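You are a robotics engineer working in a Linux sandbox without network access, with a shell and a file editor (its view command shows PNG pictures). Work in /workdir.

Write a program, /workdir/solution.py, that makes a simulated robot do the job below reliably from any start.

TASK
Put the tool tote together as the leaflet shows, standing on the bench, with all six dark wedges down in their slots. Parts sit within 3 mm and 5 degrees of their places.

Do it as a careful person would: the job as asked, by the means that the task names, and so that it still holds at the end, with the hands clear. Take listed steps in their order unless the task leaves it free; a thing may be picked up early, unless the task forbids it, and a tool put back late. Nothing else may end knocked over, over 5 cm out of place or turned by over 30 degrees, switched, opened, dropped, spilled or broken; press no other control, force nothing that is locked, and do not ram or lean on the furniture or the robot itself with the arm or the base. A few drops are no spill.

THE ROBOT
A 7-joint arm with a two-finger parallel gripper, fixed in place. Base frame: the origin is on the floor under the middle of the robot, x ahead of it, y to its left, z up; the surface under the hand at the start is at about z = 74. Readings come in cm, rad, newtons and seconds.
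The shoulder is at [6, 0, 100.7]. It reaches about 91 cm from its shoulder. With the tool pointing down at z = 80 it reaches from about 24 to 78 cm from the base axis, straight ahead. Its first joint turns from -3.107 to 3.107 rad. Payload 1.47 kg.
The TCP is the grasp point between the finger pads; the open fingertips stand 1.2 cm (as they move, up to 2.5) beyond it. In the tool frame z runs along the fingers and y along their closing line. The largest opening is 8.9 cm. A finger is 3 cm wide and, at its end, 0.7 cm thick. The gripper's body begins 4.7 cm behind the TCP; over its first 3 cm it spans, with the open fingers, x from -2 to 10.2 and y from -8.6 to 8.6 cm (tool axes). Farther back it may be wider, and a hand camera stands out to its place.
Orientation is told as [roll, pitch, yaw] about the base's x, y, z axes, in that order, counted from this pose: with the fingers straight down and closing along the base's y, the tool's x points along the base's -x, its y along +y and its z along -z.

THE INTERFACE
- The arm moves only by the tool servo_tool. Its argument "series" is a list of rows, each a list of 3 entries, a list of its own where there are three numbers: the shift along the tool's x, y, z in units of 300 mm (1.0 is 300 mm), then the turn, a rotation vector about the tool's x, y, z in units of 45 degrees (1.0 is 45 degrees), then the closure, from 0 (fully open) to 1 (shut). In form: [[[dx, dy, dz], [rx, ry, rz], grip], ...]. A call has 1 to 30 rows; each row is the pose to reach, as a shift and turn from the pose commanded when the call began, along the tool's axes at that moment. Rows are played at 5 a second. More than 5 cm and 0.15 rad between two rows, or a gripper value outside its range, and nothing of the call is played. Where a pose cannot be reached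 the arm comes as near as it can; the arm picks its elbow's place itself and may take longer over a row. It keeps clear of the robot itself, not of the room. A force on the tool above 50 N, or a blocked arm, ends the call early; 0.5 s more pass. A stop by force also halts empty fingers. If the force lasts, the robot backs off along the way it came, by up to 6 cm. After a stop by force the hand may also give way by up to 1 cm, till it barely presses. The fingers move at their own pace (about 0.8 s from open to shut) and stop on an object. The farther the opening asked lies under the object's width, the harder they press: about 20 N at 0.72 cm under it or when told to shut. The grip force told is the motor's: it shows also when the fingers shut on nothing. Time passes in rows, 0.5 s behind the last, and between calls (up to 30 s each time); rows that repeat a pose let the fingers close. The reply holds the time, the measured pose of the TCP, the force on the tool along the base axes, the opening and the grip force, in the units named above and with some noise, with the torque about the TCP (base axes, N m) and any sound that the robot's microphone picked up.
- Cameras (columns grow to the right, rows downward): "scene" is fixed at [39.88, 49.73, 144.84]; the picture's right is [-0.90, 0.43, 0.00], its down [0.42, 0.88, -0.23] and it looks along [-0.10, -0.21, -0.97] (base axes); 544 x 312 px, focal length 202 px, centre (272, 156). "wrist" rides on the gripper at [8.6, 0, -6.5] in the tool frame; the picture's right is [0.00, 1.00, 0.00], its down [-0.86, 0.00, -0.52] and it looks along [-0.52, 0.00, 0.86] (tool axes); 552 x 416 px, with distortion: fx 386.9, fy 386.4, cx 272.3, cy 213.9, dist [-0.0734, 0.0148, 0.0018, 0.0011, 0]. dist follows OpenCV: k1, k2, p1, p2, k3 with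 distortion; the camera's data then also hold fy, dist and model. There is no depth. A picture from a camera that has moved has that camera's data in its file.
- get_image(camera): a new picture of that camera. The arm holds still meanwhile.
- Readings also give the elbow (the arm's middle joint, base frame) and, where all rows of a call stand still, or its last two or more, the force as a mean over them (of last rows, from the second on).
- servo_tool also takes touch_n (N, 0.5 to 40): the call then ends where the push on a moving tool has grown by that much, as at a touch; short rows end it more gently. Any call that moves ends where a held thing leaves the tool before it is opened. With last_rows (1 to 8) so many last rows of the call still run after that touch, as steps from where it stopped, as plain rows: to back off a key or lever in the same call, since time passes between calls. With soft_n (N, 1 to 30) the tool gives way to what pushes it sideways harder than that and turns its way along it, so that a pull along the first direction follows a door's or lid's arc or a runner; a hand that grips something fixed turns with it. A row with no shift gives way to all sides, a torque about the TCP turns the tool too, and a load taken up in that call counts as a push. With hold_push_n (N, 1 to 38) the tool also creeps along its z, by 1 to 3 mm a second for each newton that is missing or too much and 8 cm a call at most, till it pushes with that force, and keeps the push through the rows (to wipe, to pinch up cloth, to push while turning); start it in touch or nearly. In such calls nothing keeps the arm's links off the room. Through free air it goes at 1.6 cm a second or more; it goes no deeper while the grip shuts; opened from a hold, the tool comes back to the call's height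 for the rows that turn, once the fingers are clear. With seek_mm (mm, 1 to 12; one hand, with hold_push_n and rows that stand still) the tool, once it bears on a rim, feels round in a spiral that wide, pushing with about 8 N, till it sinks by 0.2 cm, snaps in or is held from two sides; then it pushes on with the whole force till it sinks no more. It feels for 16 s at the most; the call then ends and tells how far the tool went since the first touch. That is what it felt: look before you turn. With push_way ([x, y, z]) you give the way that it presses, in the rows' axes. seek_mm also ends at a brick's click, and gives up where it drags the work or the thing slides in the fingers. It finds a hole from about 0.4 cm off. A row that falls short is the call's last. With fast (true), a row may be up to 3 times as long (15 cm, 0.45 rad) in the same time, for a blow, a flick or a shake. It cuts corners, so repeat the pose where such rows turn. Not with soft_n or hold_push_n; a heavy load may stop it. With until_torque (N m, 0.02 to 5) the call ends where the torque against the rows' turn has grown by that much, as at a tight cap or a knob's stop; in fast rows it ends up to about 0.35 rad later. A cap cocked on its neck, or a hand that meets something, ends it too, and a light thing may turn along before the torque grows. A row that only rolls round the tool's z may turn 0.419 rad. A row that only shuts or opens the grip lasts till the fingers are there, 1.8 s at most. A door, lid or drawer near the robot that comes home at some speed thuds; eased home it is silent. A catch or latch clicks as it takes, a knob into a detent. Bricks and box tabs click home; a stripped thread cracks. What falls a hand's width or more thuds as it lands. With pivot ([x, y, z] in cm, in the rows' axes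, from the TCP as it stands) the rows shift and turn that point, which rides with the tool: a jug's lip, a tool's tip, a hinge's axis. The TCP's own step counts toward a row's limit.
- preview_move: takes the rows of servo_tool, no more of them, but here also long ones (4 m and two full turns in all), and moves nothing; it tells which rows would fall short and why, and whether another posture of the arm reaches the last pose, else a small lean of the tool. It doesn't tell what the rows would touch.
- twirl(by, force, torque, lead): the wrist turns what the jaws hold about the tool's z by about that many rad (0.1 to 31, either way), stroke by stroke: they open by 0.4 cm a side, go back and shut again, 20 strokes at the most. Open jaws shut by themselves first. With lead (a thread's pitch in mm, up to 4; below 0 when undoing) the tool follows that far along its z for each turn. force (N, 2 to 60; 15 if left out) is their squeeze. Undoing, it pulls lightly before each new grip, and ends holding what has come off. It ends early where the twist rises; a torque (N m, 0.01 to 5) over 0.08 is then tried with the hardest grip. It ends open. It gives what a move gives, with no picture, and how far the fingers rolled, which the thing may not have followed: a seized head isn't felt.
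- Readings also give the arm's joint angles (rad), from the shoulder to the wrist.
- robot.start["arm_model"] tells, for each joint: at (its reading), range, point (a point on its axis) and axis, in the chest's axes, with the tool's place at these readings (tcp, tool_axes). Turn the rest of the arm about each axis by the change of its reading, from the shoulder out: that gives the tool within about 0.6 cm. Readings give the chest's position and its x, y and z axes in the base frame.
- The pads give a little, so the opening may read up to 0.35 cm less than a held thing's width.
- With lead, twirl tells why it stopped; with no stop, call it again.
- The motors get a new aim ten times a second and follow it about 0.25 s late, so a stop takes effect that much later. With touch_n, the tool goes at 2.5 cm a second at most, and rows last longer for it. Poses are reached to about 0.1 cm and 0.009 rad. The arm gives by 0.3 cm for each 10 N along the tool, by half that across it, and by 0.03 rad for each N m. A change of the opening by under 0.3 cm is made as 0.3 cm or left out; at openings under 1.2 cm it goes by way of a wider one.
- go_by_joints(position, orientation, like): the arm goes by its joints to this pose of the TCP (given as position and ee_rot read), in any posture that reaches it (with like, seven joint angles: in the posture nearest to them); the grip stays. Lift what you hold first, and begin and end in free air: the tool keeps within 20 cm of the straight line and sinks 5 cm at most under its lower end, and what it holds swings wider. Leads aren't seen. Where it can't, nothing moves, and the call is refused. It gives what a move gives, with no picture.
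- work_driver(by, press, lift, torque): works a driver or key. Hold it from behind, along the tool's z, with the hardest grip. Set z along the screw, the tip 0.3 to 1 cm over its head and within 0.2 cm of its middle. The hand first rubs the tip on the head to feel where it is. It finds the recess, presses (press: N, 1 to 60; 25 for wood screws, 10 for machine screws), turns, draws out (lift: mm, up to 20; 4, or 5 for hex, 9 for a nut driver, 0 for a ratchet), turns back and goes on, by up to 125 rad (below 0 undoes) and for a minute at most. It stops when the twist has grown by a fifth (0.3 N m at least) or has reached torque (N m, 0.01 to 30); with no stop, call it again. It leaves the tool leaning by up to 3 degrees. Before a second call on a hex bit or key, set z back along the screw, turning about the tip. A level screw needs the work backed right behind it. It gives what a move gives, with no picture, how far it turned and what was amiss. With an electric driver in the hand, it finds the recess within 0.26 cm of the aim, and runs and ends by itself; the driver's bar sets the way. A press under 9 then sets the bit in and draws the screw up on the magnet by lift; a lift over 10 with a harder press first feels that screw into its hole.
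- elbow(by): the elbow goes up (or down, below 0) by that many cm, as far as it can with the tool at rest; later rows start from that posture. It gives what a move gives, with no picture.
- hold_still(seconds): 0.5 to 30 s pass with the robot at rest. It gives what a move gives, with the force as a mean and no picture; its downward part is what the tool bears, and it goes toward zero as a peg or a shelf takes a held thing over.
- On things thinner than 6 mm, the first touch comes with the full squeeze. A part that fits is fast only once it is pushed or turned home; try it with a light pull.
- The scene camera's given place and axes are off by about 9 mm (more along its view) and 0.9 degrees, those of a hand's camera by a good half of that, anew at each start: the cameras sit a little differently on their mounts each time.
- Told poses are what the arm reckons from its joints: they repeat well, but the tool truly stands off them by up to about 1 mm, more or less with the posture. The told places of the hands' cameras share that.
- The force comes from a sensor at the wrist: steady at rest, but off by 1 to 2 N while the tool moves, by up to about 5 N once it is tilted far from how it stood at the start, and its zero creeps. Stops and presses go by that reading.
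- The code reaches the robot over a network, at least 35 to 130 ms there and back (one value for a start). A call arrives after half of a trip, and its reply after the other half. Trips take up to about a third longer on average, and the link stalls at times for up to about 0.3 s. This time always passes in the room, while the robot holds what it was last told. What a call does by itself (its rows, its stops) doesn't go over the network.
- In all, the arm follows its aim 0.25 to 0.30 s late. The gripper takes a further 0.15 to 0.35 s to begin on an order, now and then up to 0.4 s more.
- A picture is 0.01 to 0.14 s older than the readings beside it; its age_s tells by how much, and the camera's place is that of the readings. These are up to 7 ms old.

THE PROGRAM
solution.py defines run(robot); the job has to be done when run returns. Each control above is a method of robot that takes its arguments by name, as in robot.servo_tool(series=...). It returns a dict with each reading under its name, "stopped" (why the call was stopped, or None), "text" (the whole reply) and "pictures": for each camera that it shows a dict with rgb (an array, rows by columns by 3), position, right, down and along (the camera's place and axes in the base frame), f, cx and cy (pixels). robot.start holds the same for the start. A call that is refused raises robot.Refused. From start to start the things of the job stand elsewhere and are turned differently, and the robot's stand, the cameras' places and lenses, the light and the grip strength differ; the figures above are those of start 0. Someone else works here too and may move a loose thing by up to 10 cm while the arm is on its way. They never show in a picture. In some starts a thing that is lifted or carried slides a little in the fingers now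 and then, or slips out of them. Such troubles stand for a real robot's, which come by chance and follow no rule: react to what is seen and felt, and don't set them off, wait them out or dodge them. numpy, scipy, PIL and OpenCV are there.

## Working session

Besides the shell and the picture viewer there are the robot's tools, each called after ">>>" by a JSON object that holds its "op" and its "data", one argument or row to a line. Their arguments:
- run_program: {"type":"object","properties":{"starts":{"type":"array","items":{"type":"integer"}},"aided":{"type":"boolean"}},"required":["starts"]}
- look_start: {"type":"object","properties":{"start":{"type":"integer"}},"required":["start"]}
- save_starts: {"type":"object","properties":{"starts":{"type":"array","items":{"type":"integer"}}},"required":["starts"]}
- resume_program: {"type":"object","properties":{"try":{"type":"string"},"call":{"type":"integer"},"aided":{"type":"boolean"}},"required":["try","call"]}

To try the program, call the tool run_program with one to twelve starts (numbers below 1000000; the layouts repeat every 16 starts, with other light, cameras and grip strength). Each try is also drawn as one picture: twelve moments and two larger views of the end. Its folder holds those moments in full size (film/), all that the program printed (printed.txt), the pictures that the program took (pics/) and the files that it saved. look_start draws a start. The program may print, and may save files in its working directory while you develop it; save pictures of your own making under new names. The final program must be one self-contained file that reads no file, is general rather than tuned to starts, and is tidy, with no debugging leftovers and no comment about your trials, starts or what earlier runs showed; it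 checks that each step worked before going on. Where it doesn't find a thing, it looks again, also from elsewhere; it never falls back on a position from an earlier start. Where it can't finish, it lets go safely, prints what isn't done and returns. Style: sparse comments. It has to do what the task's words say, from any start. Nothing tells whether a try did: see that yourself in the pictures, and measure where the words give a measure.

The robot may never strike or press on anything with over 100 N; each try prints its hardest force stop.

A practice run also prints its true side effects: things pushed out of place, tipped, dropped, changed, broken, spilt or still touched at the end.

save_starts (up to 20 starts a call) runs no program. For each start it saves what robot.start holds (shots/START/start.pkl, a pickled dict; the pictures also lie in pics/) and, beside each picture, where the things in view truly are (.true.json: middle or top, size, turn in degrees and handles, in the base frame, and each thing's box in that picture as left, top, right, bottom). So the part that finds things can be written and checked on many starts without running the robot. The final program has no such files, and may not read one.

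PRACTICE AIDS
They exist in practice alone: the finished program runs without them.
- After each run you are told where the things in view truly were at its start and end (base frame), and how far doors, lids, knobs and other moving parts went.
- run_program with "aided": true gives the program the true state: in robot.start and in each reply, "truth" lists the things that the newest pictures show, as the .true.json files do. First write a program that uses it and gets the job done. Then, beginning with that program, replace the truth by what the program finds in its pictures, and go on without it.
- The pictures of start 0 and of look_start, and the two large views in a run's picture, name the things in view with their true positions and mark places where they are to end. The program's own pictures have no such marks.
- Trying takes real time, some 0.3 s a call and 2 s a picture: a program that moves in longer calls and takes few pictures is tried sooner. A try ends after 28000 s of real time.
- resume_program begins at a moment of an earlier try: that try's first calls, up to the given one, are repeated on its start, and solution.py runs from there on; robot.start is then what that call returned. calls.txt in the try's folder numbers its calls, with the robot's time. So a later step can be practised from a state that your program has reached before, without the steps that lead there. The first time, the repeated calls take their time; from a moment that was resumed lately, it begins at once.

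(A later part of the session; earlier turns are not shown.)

```bash
cd /workdir && cat src/30_arm.py && cat src/50_plan.py
```

```text
# ---------------------------------------------------------------- arm

DOWN = pose(np.diag([-1.0, 1.0, -1.0]))
FULL = 8.88
LOWEST, HIGHEST = np.array([[-1.5, -1.3, -1, 0.5, -1.7, 0.2, -2.65], [2.0, 1.5, 1, 3.08, 1.7, 2.7, 2.65]])


class Trouble(Exception):
    """A step went otherwise than planned."""


class Arm:
    def __init__(self, robot):
        self.robot, self.reply, self.camera = robot, robot.start, Camera()
        model = robot.start['arm_model']
        chest = pose(np.transpose(robot.start['chest axes']), robot.start['chest position'])
        self.zero, self.pivots = np.array(model['at']), carry(chest, model['point'])
        self.axes = unit(np.array(model['axis']) @ chest[:3, :3].T)
        self.twists = [pose(np.cross(np.eye(3), axis), np.cross(pivot, axis)) * np.c_[[1, 1, 1, 0]]
                       for pivot, axis in zip(self.pivots, self.axes)]
        self.home = chest @ pose(np.transpose(model['tool_axes']), model['tcp'])
        self.shoulder = self.pivots[1]
        self.T, self.asked = self.measured, FULL

    @property
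    def measured(self):
        return pose(Rotation.from_euler('xyz', self.reply['ee_rot']).as_matrix(), self.reply['position']) @ DOWN

    @property
    def opening(self):
        return self.reply['opening']

    @property
    def joints(self):
        return np.array(self.reply['joint angles'])

    def forward(self, q):
        """Tool poses, and the joints' pivots and axes, for rows of joint angles."""
        T, pivots, axes = np.tile(np.eye(4), (len(q), 1, 1)), [], []
        for pivot, axis, K, angle in zip(self.pivots, self.axes, self.twists, (q - self.zero).T[..., None, None]):
            pivots.append(T[:, :3, :3] @ pivot + T[:, :3, 3])
            axes.append(T[:, :3, :3] @ axis)
            T = T @ (np.eye(4) + np.sin(angle) * K + (1 - np.cos(angle)) * (K @ K))
        return T @ self.home, np.stack(pivots, 1), np.stack(axes, 1)

    def solve(self, goals):
        """Joint angles with the elbow up for a stack of tool poses, and which of these are within reach."""
        goals = np.reshape(goals, (-1, 4, 4))
        azimuth = heading((goals[:, :3, 3] - 25 * goals[:, :3, 2] - self.shoulder).T)
        q = np.tile([0, 0.3, 0, 1.5, 0, 1.3, 0], (len(goals), 1))
        q[:, 0], q[:, 6] = azimuth, wrap(azimuth - heading(goals[:, :3, 0].T))
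        used = [0, 1, 3, 4, 5, 6]
        for _ in range(12):
            T, pivots, axes = self.forward(q)
            error = np.c_[goals[:, :3, 3] - T[:, :3, 3], 15 * np.cross(T[:, :3, :3], goals[:, :3, :3], axis=1).sum(2)]
            reached = norm(error) < 0.03
            if reached.all():
                break
            J = np.dstack([np.cross(axes, T[:, None, :3, 3] - pivots), 30 * axes])[:, used]
            change = np.linalg.solve(J @ J.transpose(0, 2, 1) + 0.5 * np.eye(6), J @ error[..., None])[..., 0]
            q[:, used] += change / np.maximum(1, np.abs(change).max(1) / 0.6)[:, None]
            q = np.clip(q, LOWEST, HIGHEST)
        return q, reached & (norm((pivots[:, 5] - self.shoulder)[:, :2]) > 15)

    def links(self, q):
        """Points in the forearm and the wrist for rows of joint angles."""
        pivots = self.forward(q)[1]
        return np.stack([pivots[:, 3], (pivots[:, 3] + pivots[:, 5]) / 2, pivots[:, 5], pivots[:, 6]], 1)

    def swing(self, A, B):
        """How far the hand has to turn between two poses, as its camera cannot pass on the robot's side."""
        bearings = heading((np.array([A, B])[:, :3, 3] - self.shoulder).T)
        return abs(np.subtract(*(bearings - wrap(bearings - heading(np.c_[A[:, 0], B[:, 0]])))))

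    def between(self, qa, qb):
        ends = self.forward(np.array([qa, qb]))[0]
        sweep = np.abs(qb - qa)
        n = int(max(norm(ends[0, :3, 3] - ends[1, :3, 3]) / 1.8, (sweep[0] + sweep[4:].sum()) / 0.1)) + 2
        return list(self.forward(np.linspace(qa, qb, n))[0])

    def follow(self, poses, opening=None, **options):
        """Plays the poses as rows. Tells whether the last was reached with no stop."""
        if opening is not None:
            self.asked = opening
        for first in range(0, len(poses), 25):
            part = poses[first:first + 25]
            rows = [[(D[:3, 3] / 30).tolist(), (rotvec(D) / (np.pi / 4)).tolist(), 1 - self.asked / FULL]
                    for D in inv(self.T) @ np.array(part)]
            self.reply = self.robot.servo_tool(series=rows, **options)
            self.T = part[-1]
            if self.reply['stopped'] or 'out of reach' in self.reply['text']:
                self.T = self.measured
                return False
        return True

    def move(self, goal, step=1.0, **options):
        return self.follow(line(self.T, goal, step, min(0.1, step / 12)), **options)

    def set_opening(self, opening):
        self.follow([self.T] * 3, opening)

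    @property
    def felt(self):
        return np.array(self.reply.get('mean force', self.reply['ft_force']))

    def force(self):
        self.follow([self.T] * 3)
        return self.felt

    def by_joints(self, goal):
        self.reply = self.robot.go_by_joints(
            position=goal[:3, 3].tolist(), like=self.solve(goal)[0][0].tolist(),
            orientation=Rotation.from_matrix((goal @ DOWN)[:3, :3]).as_euler('xyz').tolist())
        self.T = self.measured

    def picture(self):
        return View(self.robot.get_image(camera='wrist')['pictures']['wrist'], self.camera, self.opening)


@functools.lru_cache(None)
def hand_solids(opening):
    knuckle, half = tip_reach(opening) - 5.9, max(5, opening / 2 + 4.15)
    return Solid(finger_blocks(opening)), Solid([
        box(-2, 2, -half, half, -9, knuckle), box(-3.8, 3.8, -5.2, 5.2, -15, -7.7), box(-5, 5, -5, 5, -31, -15),
        box(6.8, 10.4, -2, 2, -8.8, -4.5), box(2, 8, -1, 1, -15, -7)])


def hand(opening):
    return hand_solids(round(float(opening), 1))


@functools.lru_cache(None)
def hand_skin(opening):
    fingers, body = hand(opening)
    return np.r_[skin_of(fingers.blocks, 1.3), skin_of(body.blocks, 2.4)]


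def hand_gap(shape, T, opening, most):
    """How far the hand is from a shape at T in the tool's frame; its body keeps some more room."""
    fingers, body = hand(opening)
    return min(fingers.gap(shape, T, most), body.gap(shape, T, most + 0.4) - 0.4)


# For each shape: the axis that the jaws close along, the width there, spots for the pads to cover,
# and whether a corner of the pads may have to do, as on things that lie flat.
PADS = {
    BOTTOM: [(Y, 2.6, [(x, y, 3.3) for x in (12.5, -12.5) for y in (2.6, -2.6)], False)],
    END: [(X, 1.4, [(0, 0, 14.6), (0, 5, 7), (0, -5, 7)], False), (Z, 1.2, [(1.35, 0, 0.6), (-1.35, 0, 0.6)], True)],
    SIDE: [(Y, 1.2, [(x, 0, z) for x in (0, -1.3, 1.3, -6, 6, -8.8, 8.8) for z in (1.5, 3.9)], False),
           (Z, 5.4, [(x, 0, 2.7) for x in (0, -6, 6)], True)],
    DIVIDER: [(Y, 1.2, [(x, 0, z) for x in (0, -3.8, 3.8) for z in (1.4, 2.6)], False),
              (Z, 4, [(x, 0, 2) for x in (0, -3.8, 3.8)], True)],
    HANDLE: [(Y, 2.4, [(x, 0, 0.8) for x in np.linspace(-12, 12, 17)], False),
             (Y, 2.4, [(0, 0, 0.8)], True), (Z, 1.6, [(x, 0, 0.8) for x in (0, -6, 6)], False)],
    WEDGE: [(Y, 2.4, [(0, 0, 3.2)], True), (X, 1.2, [(0, 0, 3.2)], True)],
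}
PAD = at_height(floor_grid((-1.35, -1.1), (1.4, 2.3), 0.18), 0)[..., [0, 2, 1]].reshape(-1, 3)
FULL_BITES = [(0, bite) for bite in (1.4, 0.9, 0.55, 0.3, 0.1)]
CORNER_BITES = list(itertools.product((0, -0.6, 0.6, -0.9, 0.9, -1.2, 1.2), (1.2, 0.8, 0.4, 0.25, 0.1, -0.05, -0.2)))


class Grasps:
    """The ways to hold a shape: tool poses in its frame, with their widths and the pads' area on it.

    Those of a family differ only in how much of the pads they use.
    """

    def __init__(self, shape):
        turns, found, families = np.linspace(0, 2 * np.pi, 48 if shape is WEDGE else 24, endpoint=False), [], {}
        for (axis, width, spots, corner), sign, turn in itertools.product(PADS[shape], (1, -1), turns):
            ahead = carry(spin(turn * axis), np.roll(axis, 1))
            R = np.c_[np.cross(sign * axis, ahead), sign * axis, ahead]
            for spot, (aside, bite) in itertools.product(spots, CORNER_BITES if corner else FULL_BITES):
                G = pose(R, spot) @ shift(aside, 0, bite - 2.35)
                area = 0.18 ** 2 * min(shape.inside(carry(G, PAD + y * (width / 2 - 0.1) * Y)).sum() for y in (1, -1))
                if (area > (0.5 if corner else 1.2) and hand(width)[1].gap(shape, inv(G), 0.4) >= 0.4
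                        and hand(width + 0.4)[0].gap(shape, inv(G), 0.1) >= 0.1):
                    found.append((G, width, area, families.setdefault((width, sign, turn, spot), len(families))))
        self.G, self.width, self.area, self.family = map(np.array, zip(*found))


grasps_of = functools.lru_cache(None)(Grasps)

# ---------------------------------------------------------------- planning

HOVER, SPARE = 6.0, 1.4
FIXTURES = (STAND, LEAFLET)


class Seat:
    """Where a part belongs in the bottom's frame, and the straight way in.

    way points back out. gates are the depths still to go at which the part has to enter something.
    leads are the points of the part that enter first; each follows a host, the seat of another part.
    short is the depth at which the fingers let go: a wedge drops the last bit, the bar is pushed.
    A board goes into its grooves heel first, with its toe higher by rise.
    """

    def __init__(self, step, shape, T, way, aside, start, gates, leads, hosts=()):
        self.step, self.shape, self.T, self.way, self.aside, self.start = step, shape, T, way, aside, start
        self.gates, self.leads, self.hosts = gates, np.array(leads, float), hosts
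        self.steepest = {WEDGE: 0.7, END: 0.3}.get(shape, 0.05)
        self.short = {WEDGE: 0.7, HANDLE: 2.6}.get(shape, 0.0)
        self.rise = {SIDE: 1.0, DIVIDER: 0.6}.get(shape, 0.0)
        self.thing, self.misses, self.stance = None, 0, np.eye(4)
        if self.rise:
            heel, toe = self.leads
            along = unit(toe - heel)
            self.stance = shift(0.15 * along) @ spin_about(heel, self.rise / norm(toe - heel) * np.cross(along, Z))


def leaflet_steps():
    signs = (1, -1)

    def place(x, y, z, quarters):
        return shift(x, y, z) @ spin(quarters * QUARTER * Z)

    ends = [Seat(0, END, place(10.7 * s, 0, 0, s + 1), s * X, Z, 5.8, [4.0], [(0.7, 2.6 * t, 3.3) for t in signs])
            for s in signs]
    wedges = [Seat(1, WEDGE, place(12.085 * s, 2.6 * t, 1.8, s - 1), Z, s * X, 3.0, [2.2], [(0, 0, 0)])
              for s in signs for t in signs]
    sides = [Seat(2, SIDE, place(0, 5.6 * t, 2.6, t + 1), Z, t * Y, 11.0, [9.85],
                  [(-10.45 * s * t, 0, 0) for s in signs], ends) for t in signs]
    dividers = [Seat(3, DIVIDER, place(3.4 * s, 0, 4, s), Z, -s * X, 4.9, [4.0],
                     [(5.35 * s * t, 0, 0) for t in signs], sides) for s in signs]
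    handle = Seat(4, HANDLE, shift(0, 0, 13.4), X, Z, 26.4, [25.4, 4.0], [(10.7 * s, 0, 0.8) for s in signs], ends)
    keys = [Seat(5, WEDGE, place(12.085 * s, 0, 12.8, s - 1), Z, s * X, 4.2, [2.2], [(0, 0, 0)], [handle])
            for s in signs]
    return [ends, wedges, sides, dividers, [handle], keys]


def tilts(poses):
    return np.arccos(np.clip(-poses[..., 2, 2], -1, 1))


def usable(poses, widths, level, steepest=1.1):
    """Which tool poses are steep enough and clear of the bench."""
    good, widths = tilts(poses) < steepest, np.broadcast_to(widths, len(poses))
    for width in np.unique(widths):
        points = np.concatenate([solid.hull for opening in (width, width + SPARE) for solid in hand(opening)])
        some = good & (widths == width)
        good[some] = (poses[some, 2, :3] @ points.T).min(1) + poses[some, 2, 3] > level + 0.17
    return good


@functools.lru_cache(None)
def clear_grips(step):
    """Which grips leave room between the hand and the parts that are in place by this step."""
    steps = leaflet_steps()
    seat = steps[step][0]
    parts = [Thing(BOTTOM, np.eye(4))] + [other for seats in steps[:step + 1] for other in seats if other is not seat]
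    grasps = grasps_of(seat.shape)
    clear = tilts(seat.T @ grasps.G) < seat.steepest
    for i in np.nonzero(clear & (seat.shape is not HANDLE))[0]:
        home, width = shift(seat.short * seat.way) @ seat.T @ grasps.G[i], grasps.width[i]
        stages = [(home, width), (home, width + SPARE), (home @ shift(0, 0, -3), width + SPARE),
                  (shift((seat.start - seat.short) * seat.way) @ home, width)]
        clear[i] = all(hand_gap(part.shape, inv(T) @ part.T, opening, 0.3) > 0.2
                       for T, opening in stages for part in parts)
    return clear


def working_poses():
    """The farthest poses of the hand round the tote, in the bottom's frame."""
    poses = [shift(15.4, y, 12) @ spin(0.26 * Y) for y in (2.6, -2.6)] + [shift(13.5, 0, 24), shift(19, 0, 16.5)]
    return np.array([spin((turn + np.pi) * Z) @ T @ spin(np.pi * Z) @ DOWN for turn in (0, np.pi) for T in poses])


class Plan:
    """Take the thing, seen as `twin`, at `grip` in its frame; hold it by G; bring it to `goal`."""

    def __init__(self, thing, twin, G, width, goal, cost, blockers, skew=np.eye(4)):
        self.thing, self.twin, self.G, self.width, self.goal = thing, twin, G, width, goal
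        self.cost, self.blockers, self.grip = cost + 1.5 * len(blockers), blockers, G @ skew


class Planner(Lookout):
    def __init__(self, robot):
        super().__init__(robot)
        self.steps, self.site, self.skyline = leaflet_steps(), None, None

    def loose(self, shape=None):
        return [thing for thing in self.things if thing not in self.tote()
                and thing.shape not in FIXTURES and shape in (None, thing.shape)]

    def open_seats(self, shape=None):
        """The empty seats of the first step that has any."""
        steps = ([seat for seat in step if not seat.thing and shape in (None, seat.shape)] for step in self.steps)
        return next(filter(None, steps), [])

    def tote_to_be(self):
        site = self.bottom.T if self.site is None else self.site
        return [Thing(BOTTOM, site)] + [Thing(seat.shape, site @ seat.T) for step in self.steps[:3] for seat in step]

    def place_of(self, seat, left=0.0):
        """The seat's pose as its hosts really stand, with a depth left to go."""
        T = self.bottom.T @ seat.T
        if seat.hosts and all(host.thing for host in seat.hosts):
            drawn = carry(T, seat.leads)
            real = np.array([carry(host.thing.T @ inv(host.T) @ seat.T, lead)
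                             for host, lead in zip(seat.hosts, seat.leads)])
            turn = np.cross(unit(drawn[-1] - drawn[0]), unit(real[-1] - real[0]))
            T = shift(real.mean(0)) @ spin(turn) @ shift(-drawn.mean(0)) @ T
        return T @ shift(left * seat.way @ seat.T[:3, :3])

    def way_out(self, seat):
        return self.bottom.T[:3, :3] @ seat.way

    def approach(self, seat):
< truncated lines 311-400 >
...ce = grasps_of(seat.shape), self.place_of(seat)
        homes, way = place @ grasps.G, self.way_out(seat)
        until = self.strokes(seat, left, homes) if seat.shape is HANDLE else np.full(len(homes), seat.short)
        good = clear_grips(seat.step) & ((until == seat.short) | (until < min(left, seat.gates[0]) - 2))
        for depth, backs in (np.full(len(homes), left), (1.5, 0)), (until, (HOVER, 0)):
            poses = homes[good]
            poses[:, :3, 3] += np.outer(depth[good], way)
            good[good] = self.workable(poses, grasps.width[good], backs=backs)
        costs = self.grip_costs(seat.shape, place) + until
        if seat.shape is HANDLE:
            costs -= homes[:, :3, 0] @ way  # better with the tote in view
        return sorted(((i, costs[i], until[i]) for i in np.nonzero(good)[0]), key=lambda row: row[1])

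    def plan_fitting(self, seat, things, left):
        """The best way to bring one of these things to the seat, or None."""
        grasps, rows = grasps_of(seat.shape), self.seat_grips(seat, left)
        swept = self.swept(seat.shape, [self.place_of(seat, depth) for depth in np.linspace(0, left + 0.6, 12)])
        if not rows or (seat.shape is HANDLE and swept - set(self.loose())):
            return None
        index, swept, options = np.array([row[0] for row in rows]), swept & set(self.loose()), []
        homes = self.place_of(seat) @ grasps.G[index]

        @functools.lru_cache(None)
        def at_seat(i, until):
            poses = [self.place_of(seat, depth) @ grasps.G[i] for depth in np.linspace(until, left, 4)]
            return self.hindrances(poses + [poses[0] @ shift(0, 0, -back) for back in (2, 4)], grasps.width[i],
                                   self.tote() if seat.shape is HANDLE else [])

        for thing, twin in itertools.product(things, seat.shape.twins):
            poses = thing.T @ twin @ grasps.G[index]
            far = 0.015 * norm(thing.middle - self.place_of(seat)[:3, 3])
            if left == seat.start or norm(rotvec(inv(self.place_of(seat)) @ thing.T @ twin)) < 1:
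                options += [(rows[k][1] + tilts(poses[k]) + far + 0.15 * self.arm.swing(poses[k], homes[k]), k, thing, twin)
                            for k in np.nonzero(self.workable(poses, grasps.width[index], 0.8))[0]]
        best = None
        for cost, k, thing, twin in sorted(options, key=lambda option: option[0]):
            if best and cost > best.cost - 0.2:
                break
            i, _, until = rows[k]
            G, width, there = grasps.G[i], grasps.width[i], at_seat(i, until)
            here = None if there is None else self.in_the_way_of(thing.T @ twin @ G, width, [thing, *self.tote()])
            if here is not None:
                plan = Plan(thing, twin, G, width, until, cost, (here | there | swept | self.burden(thing)) - {thing})
                best = plan if best is None or plan.cost < best.cost else best
        return best

    def stays_at_hand(self, shape, T, grips):
        """Whether a thing at T can be taken by one of these grips when the tote is built."""
        grasps, fixed = grasps_of(shape), self.tote_to_be()
        poses = np.concatenate([T @ twin @ grasps.G[grips] for twin in shape.twins])
        widths = np.tile(grasps.width[grips], len(shape.twins))
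        return any(self.in_the_way_of(poses[k], widths[k], fixed) is not None
                   for k in np.nonzero(self.workable(poses, widths))[0])

    def free_spots(self, thing, rest):
        """Poses on the bench with room round them, clear of the work on the tote, and their costs."""
        reach, shape = 18 if self.open_seats(END) else 15, thing.shape
        taken = [other.corners for other in self.things if other is not thing]
        taken.append(carry(self.tote_to_be()[0].T, box(-reach, reach, -7.5, 7.5, 0, 0)))
        bench = Chart.covered([self.outline])
        room = Chart(np.minimum(Chart.distances(Chart.covered(taken)).values, 3 * Chart.distances(1 - bench).values))
        grid = Chart.SPOTS[::3, ::3][bench[::3, ::3] > 0]
        awkward = np.maximum(0, np.abs(norm(grid - self.arm.shoulder[:2]) - 48) - 12)
        far = 0.02 * norm(grid - thing.middle[:2]) + 0.01 * norm(grid - self.bottom.middle[:2])
        skin, rows = np.r_[shape.hull, shape.skin[::len(shape.skin) // 40]], []
        for turn in np.linspace(0, 2 * np.pi, 24 if shape.radius > 8 else 12, endpoint=False):
            T = shift(0, 0, self.level) @ spin(turn * Z) @ self.square @ rest
            least = room(grid[:, None] + carry(T, skin)[:, :2]).min(1)
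            costs = far + 0.1 * awkward + 0.5 * np.maximum(0, 5 - least) + self.unrest * self.dice.random(len(grid))
            costs[least < 1.5] = np.inf
            for _ in range(12):
                k = costs.argmin()
                rows += [(shift(*grid[k], 0) @ T, costs[k])] if costs[k] < np.inf else []
                costs[norm(grid - grid[k]) < 7] = np.inf
        return np.array([T for T, _ in rows]).reshape(-1, 4, 4), np.array([cost for _, cost in rows])

    def resting_places(self, thing, rests, steepest, margin):
        """The free places for a thing: their poses, the cost of going on from each, and of each grip there.

        A thing that has fallen over may need several moves, with a new grip for each, to reach its seat.
        """
        shape, grasps, tables = thing.shape, grasps_of(thing.shape), []
        relief = self.relief([other for other in self.things if other is not thing] + self.tote_to_be(), margin)
        for rest in rests:
            spots, costs = self.free_spots(thing, rest)
            for twin in shape.twins if len(spots) else ():
                grips = np.nonzero(usable(rest @ twin @ grasps.G, grasps.width, -0.02, steepest))[0]
                _, samples, family = np.unique(grasps.family[grips], return_index=True, return_inverse=True)
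                good = np.zeros((len(spots), len(samples)), bool)
                for k, i in enumerate(grips[samples]):
                    skin = hand_skin(grasps.width[i] + SPARE)
                    skin = underside(carry(rest @ twin @ grasps.G[i], np.r_[skin, skin - HOVER * Z]), 1.3)
                    skin = carry(inv(rest), skin) @ spots[:, :3, :3].transpose(0, 2, 1) + spots[:, None, :3, 3]
                    good[:, k] = (skin[..., 2] > relief(skin)).all(1)
                at, by = np.nonzero(good)
                tried = grips[samples[by]]
                good[at, by] = self.workable(spots[at] @ twin @ grasps.G[tried], grasps.width[tried])
                table = np.where(good[:, family], self.grip_costs(shape, rest @ twin)[grips] + 2, np.inf)
                tables.append((rest, spots @ twin, costs, grips, table.astype(np.float32)))
        to_seat = np.full(len(grasps.G), 30.0)
        for i, cost, _ in (row for seat in self.open_seats(shape) for row in self.seat_grips(seat, seat.start)):
            to_seat[i] = min(to_seat[i], cost + 2)
        to_seat[tilts(grasps.G) > 0.75] = np.inf
        for _ in range(4):
            onward = [np.min([(table + to_seat[grips]).min(1, initial=99) for other, _, _, grips, table in tables
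                              if other is rest], 0) + costs for rest, _, costs, _, _ in tables]
            for (_, _, _, grips, table), ahead in zip(tables, onward):
                to_seat[grips] = np.minimum(to_seat[grips], (table + ahead[:, None]).min(0))
        return [(spots, ahead, grips, table) for (_, spots, _, grips, table), ahead in zip(tables, onward)]

    def best_spot(self, thing, G, width, spots, costs):
        """The cheapest of these spots at which the thing can be set down by this grip, and its cost; or None."""
        order = np.argsort(costs)[:min(30, (costs < 99).sum())]
        for k in order[self.workable(spots[order] @ G, width)]:
            if self.in_the_way_of(spots[k] @ G, width, self.tote()) in (set(), {thing}):
                return spots[k], costs[k]

    def plan_moving(self, thing, staying):
        """The best way to set a thing down elsewhere, on its way to a seat, while some others stay; or None."""
        shape, grasps, best = thing.shape, grasps_of(thing.shape), None
        for rests, steepest, margin in (shape.rests[:1], 0.3, 1.5), (shape.rests, 1.1, 1.0), (shape.rests, 1.1, 0.5):
            if steepest < 1 and abs(thing.T[2, 2]) < 0.97:
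                continue
            places, ahead = self.resting_places(thing, rests, steepest, margin), np.full(len(grasps.G), np.inf)
            for _, onward, grips, table in places:
                ahead[grips] = np.minimum(ahead[grips], (table + onward[:, None]).min(0))
            costs, tried = ahead + self.grip_costs(shape, thing.T), collections.Counter()
            for angle in 0, 0.2, -0.2, 0.4, -0.4:
                skew, index = spin_about(1.5 * Z, angle * X), np.argsort(costs)[:(costs < 99).sum()]
                for i in index[self.workable(thing.T @ grasps.G[index] @ skew, grasps.width[index])]:
                    G, width, penalty = grasps.G[i], grasps.width[i], 8 * abs(angle)
                    tried[angle, grasps.family[i]] += 1
                    if (best and costs[i] + penalty > best.cost - 0.3) or tried[angle, grasps.family[i]] > 8:
                        continue
                    here = self.in_the_way_of(thing.T @ G @ skew, width, [thing, *staying, *self.tote()])
                    there = here is not None and self.best_spot(thing, G, width, *map(np.concatenate, zip(*(
                        (spots, onward + table[:, grips == i].min(1, initial=99)) for spots, onward, grips, table in places))))
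                    if there:
                        plan = Plan(thing, np.eye(4), G, width, there[0], costs[i] - ahead[i] + there[1] + penalty,
                                    here | self.burden(thing), skew)
                        best = plan if best is None or plan.cost < best.cost else best
            if best and best.cost < 34:
                break
        return best

    def spot_for_held(self):
        """A free pose on the bench for what is held, with the grip as it is, or None."""
        thing, G, below = self.held, inv(self.hold), levelled(self.held.T, self.level)
        if (thing.T[2, 2] > 0.99 and Chart(Chart.covered([self.outline]))(below[:3, 3])
                and all(thing.shape.gap(other.shape, inv(below) @ other.T, 0.6) > 0.5
                        for other in self.things if other is not thing)
                and self.best_spot(thing, G, self.width, below[None], np.zeros(1))):
            return below
        for rest, twin in itertools.product(thing.shape.rests, thing.shape.twins):
            if tilts(rest @ twin @ G) < 1.1:
                spots, costs = self.free_spots(thing, rest @ twin)
                found = self.best_spot(thing, G, self.width, spots,
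                                       costs + [0.2 * self.arm.swing(self.arm.T, T @ G) for T in spots])
                if found:
                    return found[0]

    def plan_dragging(self, thing):
        """Two tool poses between which the shut fingertips can drag a thing out by its top, or None."""
        shape, others = thing.shape, [other for other in self.things if other is not thing]
        top, tips = thing.middle + np.outer(np.arange(10, 0, -0.05), Z), hand(0)[0].hull
        top = top[shape.inside(carry(inv(thing.T), top)).argmax()]

        def gaps(step):
            return [min(shape.gap(other.shape, inv(shift(k * step) @ thing.T) @ other.T, 5) for other in others)
                    for k in (0, 0.2, 0.4, 0.7, 1)]

        inside = Chart.distances(1 - Chart.covered([self.outline]))
        steps = [5 * carry(spin(turn * Z), X) for turn in np.linspace(0, 2 * np.pi, 16, endpoint=False)]
        steps = sorted(steps, key=lambda step: -sum(gaps(step)) - min(5, inside(top + step)) - 3 * self.unrest * self.dice.random())
        for step in (step for step in steps if min(gaps(step)) > gaps(step)[0] - 0.3 and inside(top + step) > 0):
            for lean, side, turn in itertools.product((0, 0.3, 0.6), (0, 0.8, -0.8), np.arange(12) * np.pi / 6):
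                T = spin(lean * np.cross(Z, carry(spin(side * Z), unit(step)))) @ spin(turn * Z) @ DOWN
                T = shift(top - carry(T, 2.4 * Z) * [1, 1, 0] - carry(T, tips)[:, 2].min() * Z) @ T
                poses = np.array([T @ shift(0, 0, -4), T, shift(step / 2) @ T, shift(step) @ T])
                if self.workable(poses, 0, backs=(0,)).all() and all(
                        hand_gap(other.shape, inv(P) @ other.T, 0, 0.5) > 0.3 for P in poses for other in others):
                    return poses[[1, 3]]

    def good_sites(self, sites, margin):
        """Yields those poses of the bottom at which all the work is within reach and clear of the fixtures."""
        for some in np.array_split(sites, len(sites) // 100 + 1):
            poses = some[:, None] @ working_poses()
            poses[..., :3, 3] += margin * unit((poses[..., :3, 3] - self.arm.shoulder) * [1, 1, 0])
            reached = self.arm.solve(poses)[1].reshape(len(some), 2, -1)
            for site in some[reached[..., :3].all((1, 2)) & reached[..., 3].any(1)]:
                ends = [site @ shift(left * seat.way) @ seat.T for seat in self.steps[0] for left in (0, 3, 6)]
                hands = [site @ T @ shift(0, 0, k) for T in working_poses() for k in (0, 5)]
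                if (not self.swept(END, ends, 0.3 + margin) - set(self.loose())
                        and self.hindrances(hands, 2.4, []) is not None):
                    yield site

    def plan_sliding(self):
        """The best way to slide the bottom to a good site, or None."""
        bottom, grasps, best = self.bottom, grasps_of(BOTTOM), None
        steps = np.arange(-13.5, 14, 1.5)
        moves = np.array(list(itertools.product(steps, steps, np.linspace(-0.6, 0.6, 13))))
        moves = moves[np.argsort(norm(moves * [1, 1, 12]))]
        sites = np.array([bottom.T @ shift(x, y, 0) @ spin(turn * Z) for x, y, turn in moves])
        grips = sorted(np.nonzero((tilts(grasps.G) < 0.3) & (grasps.area > 2.5))[0], key=lambda i: tilts(grasps.G[i]))
        for site in itertools.islice(self.good_sites(sites, 2.0), 25):
            path, cost = line(bottom.T, site, 1.5), 0.2 * norm(carry(site, BOTTOM.hull) - bottom.corners).max()
            swept = self.swept(BOTTOM, path)
            for i in grips if swept <= set(self.loose()) else ():
                G, width = grasps.G[i], grasps.width[i]
                if self.workable(np.array([bottom.T, site]) @ G, width).all():
                    here = self.in_the_way_of(bottom.T @ G, width, self.tote())
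                    there = self.hindrances([T @ G for T in path], width, [])
                    if here is not None and there is not None:
                        plan = Plan(bottom, np.eye(4), G, width, site, cost, here | there | swept)
                        best = plan if best is None or plan.cost < best.cost else best
                        break
        return best
```

```bash
cd /workdir && cat src/40_bench.py
```

```text
# ---------------------------------------------------------------- the bench

class Chart:
    """A figure for each spot of the ground round the robot."""
    CELL, LOW = 0.5, -130
    SPOTS = floor_grid((LOW, LOW), (-LOW, -LOW), CELL)

    def __init__(self, values):
        self.values = values

    @classmethod
    def cells(cls, points):
        return np.clip(((points[..., :2] - cls.LOW) / cls.CELL + 0.5).astype(int), 0, len(cls.SPOTS) - 1)

    @classmethod
    def covered(cls, outlines):
        image = np.zeros(cls.SPOTS.shape[:2], np.uint8)
        for points in outlines:
            cv2.fillConvexPoly(image, cv2.convexHull(cls.cells(points).astype(np.int32)), 1)
        return image

    @classmethod
    def distances(cls, covered):
        return cls(cv2.distanceTransform(1 - covered, cv2.DIST_L2, 5) * cls.CELL)

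    def __call__(self, points):
        cells = self.cells(points)
        return self.values[cells[..., 1], cells[..., 0]]


def cheapest_way(rates, places, first, last):
    """The cheapest chain of neighbouring cells in a grid, given each cell's place and its cost per cm."""
    cells, edges = np.arange(rates.size).reshape(rates.shape), []
    rates, places = rates.ravel(), places.reshape(rates.size, -1)
    for step in list(itertools.product((-1, 0, 1), repeat=3))[:13]:
        a, b = (cells[tuple(slice(max(0, k), n + min(0, k)) for k, n in zip(sign * np.array(step), cells.shape))].ravel()
                for sign in (1, -1))
        off = places[a] - places[b]
        costs = (norm(off[:, :-1]) + np.abs(off[:, -1]) + 0.01) * (rates[a] + rates[b])
        edges.append(np.c_[costs, a, b][costs < np.inf])
    costs, a, b = np.concatenate(edges).T
    graph = coo_matrix((costs, (a.astype(int), b.astype(int))), (rates.size,) * 2)
    towards, chain = csgraph.dijkstra(graph, False, cells[last], True)[1], [cells[first]]
    while towards[chain[-1]] >= 0:
        chain.append(towards[chain[-1]])
    return [np.unravel_index(cell, cells.shape) for cell in chain] if chain[-1] == cells[last] else None


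class Bench:
    """Knows what stands where, and how to get about and look without touching it."""

    def __init__(self, robot):
        self.arm = Arm(robot)
        self.things, self.level, self.floor = [], 74.0, 0.0
        self.bottom = self.outline = self.square = self.ahead = self.visited = self.fence = None
        self.held = self.hold = self.first_hold = self.width = None
        self.dice, self.unrest = np.random.default_rng(0), 0.0  # unrest grows while things go wrong

    def of(self, shape):
        return [thing for thing in self.things if thing.shape is shape]

    def set_outline(self, points, ahead):
        """The bench reaches at least as far as these points; the key stand lies along its edge."""
        self.square = spin(heading(self.of(STAND)[0].T[:, 0]) * Z) if self.of(STAND) else np.eye(4)
        local = carry(inv(self.square), points)
        rectangle = carry(self.square, box(*np.c_[local.min(0), local.max(0)].ravel()))
        self.outline, self.ahead, self.visited = rectangle if self.of(STAND) else points, ahead[:2], self.arm.shoulder[None, :2]
        self.widen_fence(points)

    def widen_fence(self, points):
        """The hand keeps off the rack on the right and the wall behind, by staying near where things have stood."""
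        left, rays = self.ahead[::-1] * [-1, 1], unit(points - self.arm.shoulder)[:, :2]
        k = np.arctan2(rays @ left, rays @ self.ahead).argmin()
        self.visited = np.r_[self.visited, points[:, :2], points[:, :2] + 20 * left, [points[k, :2] + 18 * rays[k]]]
        self.fence = ConvexHull(self.visited).equations

    def beyond_fence(self, points):
        return (points[..., :2] @ self.fence[:, :2].T + self.fence[:, 2]).max(-1)

    def room(self, T, opening, most=2.0, floor=0.0):
        """The least gap round the hand at T and what it holds."""
        points = carry(T, np.concatenate([solid.hull for solid in hand(opening)]))
        least = min(points[:, 2].min() - self.level - floor, 11.5 - self.beyond_fence(points).max(), most)
        if self.held:
            least = min(least, carry(T @ self.hold, self.held.shape.hull)[:, 2].min() - self.level + 0.6)
        for thing in self.things:
            if thing is not self.held:
                there = inv(T) @ thing.T
                least = min(least, hand_gap(thing.shape, there, opening, most))
                if self.held:
                    least = min(least, self.held.shape.gap(thing.shape, inv(self.hold) @ there, most))
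        return least

    def relief(self, things, margin):
        """How high a point has to be to clear these things by a margin; beyond the fence no height will do."""
        heights = np.zeros(Chart.SPOTS.shape[:2], np.float32)
        for skin in (thing.skin for thing in things):
            np.maximum.at(heights, tuple(Chart.cells(skin).T[::-1]), skin[:, 2] + margin)
        size = 2 * round(margin / Chart.CELL) + 1
        heights = cv2.dilate(heights, cv2.getStructuringElement(cv2.MORPH_ELLIPSE, (size, size)))
        return Chart(np.where(Chart.distances(Chart.covered([self.visited])).values < 10, heights, 999))

    def low_way(self, goal, opening, headway):
        """Poses that carry what is held low over the bare bench, and round other things or this high over them; or None.

        The way is sought over the tool's turn, and its distance and bearing from the robot.
        """
        arm, others = self.arm, [thing for thing in self.things if thing is not self.held]
        centre, ends = arm.shoulder * [1, 1, 0], np.array([arm.T, goal])
        stages = arm.forward(np.linspace(*arm.solve(ends)[0], 120))[0]
        stages[[0, -1]] = ends
        stages = np.array([pose((spin(-heading(T[:3, 3] - centre) * Z) @ T)[:3, :3]) for T in stages])
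        turned = np.cumsum([0] + [norm(rotvec(inv(A) @ B)) + 1e-6 for A, B in zip(stages, stages[1:])])
        picked = np.searchsorted(turned, np.linspace(0, turned[-1], int(turned[-1] / 0.17) + 2))
        end_radii, end_bearings = norm((ends[:, :3, 3] - centre)[:, :2]), heading((ends[:, :3, 3] - centre).T)
        radii, levels = np.union1d(np.arange(22, 80, 2), end_radii), self.level + np.arange(3, 46, 3.0)
        bearings = np.union1d(np.arange(end_bearings.min() - 0.4, end_bearings.max() + 0.4, 0.04), end_bearings)
        turns = np.array([spin(bearing * Z) for bearing in bearings])
        spots = centre + radii[:, None, None] * turns[:, :3, 0]
        reliefs = {margin: self.relief(others, margin) for margin in (1.0, 2.5)}
        nearness = 1 - Chart.distances(Chart.covered(thing.corners for thing in others)).values / 6
        beyond = Chart.distances(Chart.covered([self.outline])).values / 4
        harm = Chart(4 * nearness.clip(0) + 10 * beyond.clip(None, 1))
        rates, places = [], []
        for stage, angle in zip(stages[picked], turned[picked]):
            thing = underside(carry(stage @ self.hold, self.held.shape.skin), 1.5)
            points = np.r_[thing, underside(carry(stage, hand_skin(round(opening, 1))), 1.5)]
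            points, sag = spots[:, :, None] + points @ turns[:, :3, :3].transpose(0, 2, 1), -thing[:, 2].min()
            at_end = np.any([(norm((spots - T[:3, 3])[..., :2]) < 5) & (abs(angle - own) < 0.1)
                             for T, own in zip(ends, turned[[0, -1]])], 0)
            carried = np.arange(points.shape[2]) < len(thing)
            z = np.where(at_end, *((relief(points) - points[..., 2] + carried * max(0, headway - margin)).max(2)
                                   for margin, relief in reliefs.items()))
            z = z.clip(self.level + 2 - points[0, 0, :, 2].min())
            reached = arm.solve([shift(centre + r * X + level * Z) @ stage for r in radii for level in levels])[1]
            options = np.where(reached.reshape(len(radii), 1, -1) & (levels > z[..., None] - 1.5), levels, np.inf).min(2)
            z = np.where(options < z + 1.5, z, options)
            drop = z - sag - self.level
            rates.append(1 + 0.3 * drop + (0.01 + harm(points[:, :, :len(thing)]).max(2)) * (1 + drop / 10))
            places.append(np.dstack([np.full(z.shape, 11 * angle), spots[..., :2], z.clip(None, 999)]))
        places = np.array(places)
        chain = cheapest_way(np.array(rates), places, *(
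            (s, np.searchsorted(radii, r), np.searchsorted(bearings, b)) for s, r, b in zip((0, -1), end_radii, end_bearings)))
        if chain is None:
            return None
        stops, way = [shift(places[cell][1:]) @ turns[cell[2]] @ stages[picked[cell[0]]] for cell in chain], [arm.T]
        for A, B in zip([arm.T] + stops, stops + [goal]):
            top = max(A[2, 3], B[2, 3])
            for T in shift((top - A[2, 3]) * Z) @ A, shift((top - B[2, 3]) * Z) @ B, B:
                way += line(way[-1], T, 0.25, 0.02) if np.abs(T - way[-1]).max() > 0.01 else []
        way = way[::5] + [goal]
        way[1:-1] = [blend(B, blend(A, C, 0.5), 0.5) for A, B, C in zip(way, way[1:], way[2:])]
        return way[1:]

    def raised(self, T, z, opening, tight):
        """A pose about over T at this height with a clear way between the two, and its joint angles."""
        inward, rise = unit((self.arm.shoulder - T[:3, 3]) * [1, 1, 0]), max(0, z - T[2, 3])
        back = -T[:3, 2] * [1, 1, 0] * min(rise, 8) / max(0.5, -T[2, 2])
        for lean in 0, back, 5 * np.cross(Z, inward), 5 * np.cross(inward, Z):
            options = np.array([shift(k * inward + lean + rise * Z) @ T for k in (0, 1, 2, 4, 7, 11, 16, -5, -10)])
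            q, reached = self.arm.solve(options)
            top = options[reached.argmax()]
            if reached.any() and all(self.room(P, opening, 0.7) > tight for P in line(T, top, 1.5)):
                return top, q[reached.argmax()]

    def route(self, goal, opening):
        """The lowest clear way, in two parts: up and across by the joints, then down."""
        here = self.arm.T
        tight = min(self.room(here, opening), max(self.room(goal, opening), -0.1), 0.7) - 0.15
        off = goal[:3, 3] - here[:3, 3]
        if (norm(off) < 5 or norm(off[:2]) < 2) and norm(rotvec(inv(here) @ goal)) < 0.3:
            if all(self.room(T, opening, 0.7) > tight for T in line(here, goal)):
                return [], line(here, goal)
        for headway in (2.5 if self.held.shape is WEDGE else 4.0, 1.0) if self.held else ():
            way = self.low_way(goal, opening, headway)
            if way and self.arm.solve(way)[1].all() and all(self.room(T, opening, 0.7) > tight for T in way):
                down = 1 + sum(1 for _ in itertools.takewhile(lambda T: norm((T - goal)[:2, 3]) < 0.3, way[-2::-1]))
                return way[:-down], way[-down:]
        for start in self.ways_out(opening, tight):
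            for z in min(here[2, 3], goal[2, 3]) + np.array([0, 1.5, 3, 5, 7, 10, 13, 16, 20, 24, 29, 35]):
                tops = self.raised(start, z, opening, tight), self.raised(goal, z, opening, tight)
                if None in tops:
                    continue
                (A, qa), (B, qb) = tops
                across = self.arm.between(qa, qb)[1:-1] + [B]
                if all(self.room(T, opening, 1.3, self.floor) > 1.2 for T in across[::-1]):
                    out = [] if start is here else line(here, start, 0.5)
                    return out + line(start, A, 1.5) + [A] + across + [B], line(B, goal, 1.5)
        raise Trouble('no clear way')

    def ways_out(self, opening, tight):
        """Where the hand may begin to rise: where it is, or after a small step out from under something."""
        here = self.arm.T
        yield here
        steps = [size * np.r_[np.cos(turn), np.sin(turn), 0.1] for size in (1.5, 4, 8) for turn in np.arange(8) * np.pi / 4]
        starts = (shift(step) @ here for step in [-4 * here[:3, 2], *steps])
        yield from itertools.islice((
            start for start in starts if self.arm.solve(start)[1][0]
            and all(self.room(T, opening, 0.7) > tight for T in line(here, start, 0.5))
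            and self.raised(start, self.level + 24, opening, tight)), 2)

    def go(self, poses, opening=None, **options):
        """Follows the poses, minding that what is held stays in the fingers."""
        done = self.arm.follow(poses, opening, **options)
        if self.held:
            self.held.T = self.arm.T @ self.hold
            if not done:
                self.arm.force()
            if self.arm.opening < self.width - 0.55:
                thing, self.held = self.held, None
                thing.T = self.arm.measured @ self.hold
                thing.T, thing.lost = shift((self.level - thing.corners[:, 2].min()) * Z) @ thing.T, True
                self.arm.move(shift(3 * Z) @ self.arm.T, touch_n=8)
                raise Trouble(f'the {thing.shape.name} slipped out')
        return done

    def travel(self, goal, opening=None, descend=True):
        arm = self.arm
        if not self.held and abs(arm.joints[2]) > 0.35 and self.room(arm.T, arm.opening, 4) > 3.5:
            arm.by_joints(arm.T)
        across, down = self.route(goal, max(arm.opening, opening or 0))
        if self.floor:
            across, down = across + down, []
        here = arm.T
        lift = list(itertools.takewhile(lambda T: norm((T - here)[:3, 3]) < 3, across)) if self.held else []
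        if not self.go(lift, touch_n=10):
            self.go(line(arm.T, here, 0.5))
            raise Trouble(f'the {self.held.shape.name} is caught')
        if not self.go(across[len(lift):], opening) or not self.go(down if descend else [], opening, touch_n=12):
            self.go(line(arm.T, shift(2 * Z) @ arm.T))
            raise Trouble('stopped on the way')
        if norm((arm.measured - arm.T)[:3, 3]) > 0.2:
            arm.T = arm.measured

    def rise(self, z):
        """Goes about straight up to this height, if the way is clear."""
        T, opening = self.arm.T, self.arm.opening
        raised = self.raised(T, z, opening, min(self.room(T, opening), 0.7) - 0.15)
        if raised:
            self.go(line(T, raised[0], 1.5), touch_n=12)

    def viewpoint(self, target, distance, azimuth, slant=0.55):
        """A free tool pose from which the camera looks at the target, about as asked."""
        asked = np.array(list(itertools.product(np.arange(-7, 9) * np.pi / 8, (0.1, 0.32, 0.55, 0.8), (1, 1.2, 1.5))))
        asked = asked[np.argsort(np.abs(asked[:, 0]) + 2 * np.abs(asked[:, 1] - slant) + 2 * asked[:, 2])]
        poses = np.array([shift(target) @ spin((azimuth + turn) * Z) @ DOWN @ spin((tilt - 0.544) * -Y)
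                          @ pose(CAMERA[:3, :3]) @ shift(0, 0, -distance * far) @ inv(CAMERA)
                          for turn, tilt, far in asked])
        for T in poses[self.arm.solve(poses)[1]]:
            eye = (T @ CAMERA)[:3, 3]
            spots = target + np.outer(np.linspace(0.2, 1, 40), eye - target)
            if self.room(T, FULL, 2, self.floor) > 1.5 and all(
                    t.lost or t is self.held or t.shape.distance(carry(inv(t.T), spots)).min() > 0.3
                    for t in self.things):
                return T

    def view(self, target, distance, azimuth, slant=0.55):
        T = self.viewpoint(np.asarray(target, float), distance, azimuth, slant)
        if T is None:
            return []
        self.travel(T, FULL)
        return [self.arm.picture()]
```

```bash
cd /workdir && sed -n 118,222p src/50_plan.py
```

```text
            real = np.array([carry(host.thing.T @ inv(host.T) @ seat.T, lead)
                             for host, lead in zip(seat.hosts, seat.leads)])
            turn = np.cross(unit(drawn[-1] - drawn[0]), unit(real[-1] - real[0]))
            T = shift(real.mean(0)) @ spin(turn) @ shift(-drawn.mean(0)) @ T
        return T @ shift(left * seat.way @ seat.T[:3, :3])

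    def way_out(self, seat):
        return self.bottom.T[:3, :3] @ seat.way

    def approach(self, seat):
        """Where a part waits before it goes in."""
        aside = self.bottom.T[:3, :3] @ seat.aside * {WEDGE: 1.6, END: 2.2}.get(seat.shape, 0.5)
        return shift(aside) @ self.place_of(seat, seat.start)

    def depth_left(self, seat, T):
        mark = seat.leads.mean(0) if seat.shape is END else seat.shape.middle
        return (carry(inv(self.place_of(seat)) @ T, mark) - mark) @ (seat.way @ seat.T[:3, :3])

    def astray(self, seat, T):
        """How far the leads of a part at T are off their way."""
        on_way = self.place_of(seat, self.depth_left(seat, T))
        return min(norm(carry(T @ twin, seat.leads) - carry(on_way, seat.leads)).max() for twin in seat.shape.twins)

    def in_holes(self, seat, T):
        """For each end, whether a bar at T is in its hole."""
        holes = carry(inv(T) @ self.place_of(seat), seat.leads) - HANDLE.middle
        return (np.abs(holes) < (14.6, 0.8, 0.8)).all(1)

    def engaged(self, seat, T):
        """Whether a part at T has entered the seat, if only by a little."""
        if seat.shape is HANDLE:
            return self.in_holes(seat, T).any()
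        return -4 < self.depth_left(seat, T) < seat.gates[0] - 0.1 and self.astray(seat, T) < 0.5

    def workable(self, poses, widths, steepest=1.1, backs=(HOVER, 0)):
        """Which tool poses are usable and within reach, as is the way back from them."""
        good = usable(poses, widths, self.level, steepest)
        good &= self.beyond_fence(poses[:, :3, 3] - 55 * poses[:, :3, 2]) < 4  # the elbow swings out where the hand leans
        for back in backs:
            if good.any():
                q, reached = self.arm.solve(poses[good] @ shift(0, 0, -back))
                links = self.arm.links(q)
                clear = (links[..., 2] > np.maximum(self.skyline(links), self.level + 9)).all(1)
                good[good] = reached & (clear | (tilts(poses[good]) < 0.35))
        return good

    def hindrances(self, poses, width, fixed):
        """The loose things in the way of the open hand at these poses, or None if a fixed thing is."""
        found, fixtures = set(), [thing for thing in self.things if thing.shape in FIXTURES]
        for T in poses:
            def near(things, gap):
                return {t for t in things if hand_gap(t.shape, inv(T) @ t.T, width + SPARE, 0.5) < gap}

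            if (self.beyond_fence(carry(T, hand(width + SPARE)[1].hull)).max() > 10
                    or near(fixed, 0.15) or near(fixtures, 0.45)):
                return None
            found |= near(set(self.loose()) - set(fixed), 0.45)
        return found

    def in_the_way_of(self, grip, width, fixed):
        return self.hindrances([grip @ shift(0, 0, -back) for back in (0, 2, 4, HOVER)], width, fixed)

    def burden(self, thing):
        """The loose things that lie or lean on this one."""
        return {other for other in self.loose() if other.middle[2] > thing.middle[2] + 0.2
                and abs(other.T[2, 2]) < 0.999 and thing.shape.gap(other.shape, inv(thing.T) @ other.T, 0.3) < 0.2}

    def swept(self, shape, poses, gap=0.8):
        """The things other than the tote that a part would meet at these poses."""
        return {thing for thing in self.things if thing not in self.tote()
                and any(shape.gap(thing.shape, inv(T) @ thing.T, gap + 0.1) < gap for T in poses)}

    def grip_costs(self, shape, T):
        """Steep, broad grips over the middle are the best."""
        grasps = grasps_of(shape)
        poses = T @ grasps.G
        lever = norm((poses[:, :3, 3] + 1.5 * poses[:, :3, 2] - carry(T, shape.middle))[:, :2])
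        hard_to_see = 0.9 * np.abs(grasps.G[:, 0, 1]) if shape is WEDGE else 0
        variety = self.unrest * self.dice.random(len(poses))  # so that a plan that fails is not made again and again
        return tilts(poses) + 0.12 * lever - 0.7 * np.log(grasps.area) + hard_to_see + variety

    def stroke_from(self, seat, tool):
        """How far the fingers can carry the bar from here before they come up to an end."""
        along = (tool[..., :3, 3] - self.bottom.T[:3, 3]) @ self.way_out(seat)
        return along - np.where(along > 11, 13.3, -8.1)

    def strokes(self, seat, left, homes):
        """For each grip on the bar, the depth that is left at the end of its stroke."""
        way = self.way_out(seat)
        along = (homes[:, :3, 3] - self.bottom.T[:3, 3]) @ way
        until = np.maximum(seat.short, left - self.stroke_from(seat, shift(left * way) @ homes))
        sees_tip = (homes[:, :3, 0] @ way < -0.9) & (np.abs(along + 7.5) < 0.8)
        for gate in seat.gates:
            if left > gate - 0.3:
                until = np.where(sees_tip, until, np.maximum(until, gate + 0.6))
        return until

    def seat_grips(self, seat, left):
        """The grips that suit the seat, best first: index, cost and the depth that they leave."""
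        grasps, place = grasps_of(seat.shape), self.place_of(seat)
        homes, way = place @ grasps.G, self.way_out(seat)
        until = self.strokes(seat, left, homes) if seat.shape is HANDLE else np.full(len(homes), seat.short)
        good = clear_grips(seat.step) & ((until == seat.short) | (until < min(left, seat.gates[0]) - 2))
        for depth, backs in (np.full(len(homes), left), (1.5, 0)), (until, (HOVER, 0)):
            poses = homes[good]
```

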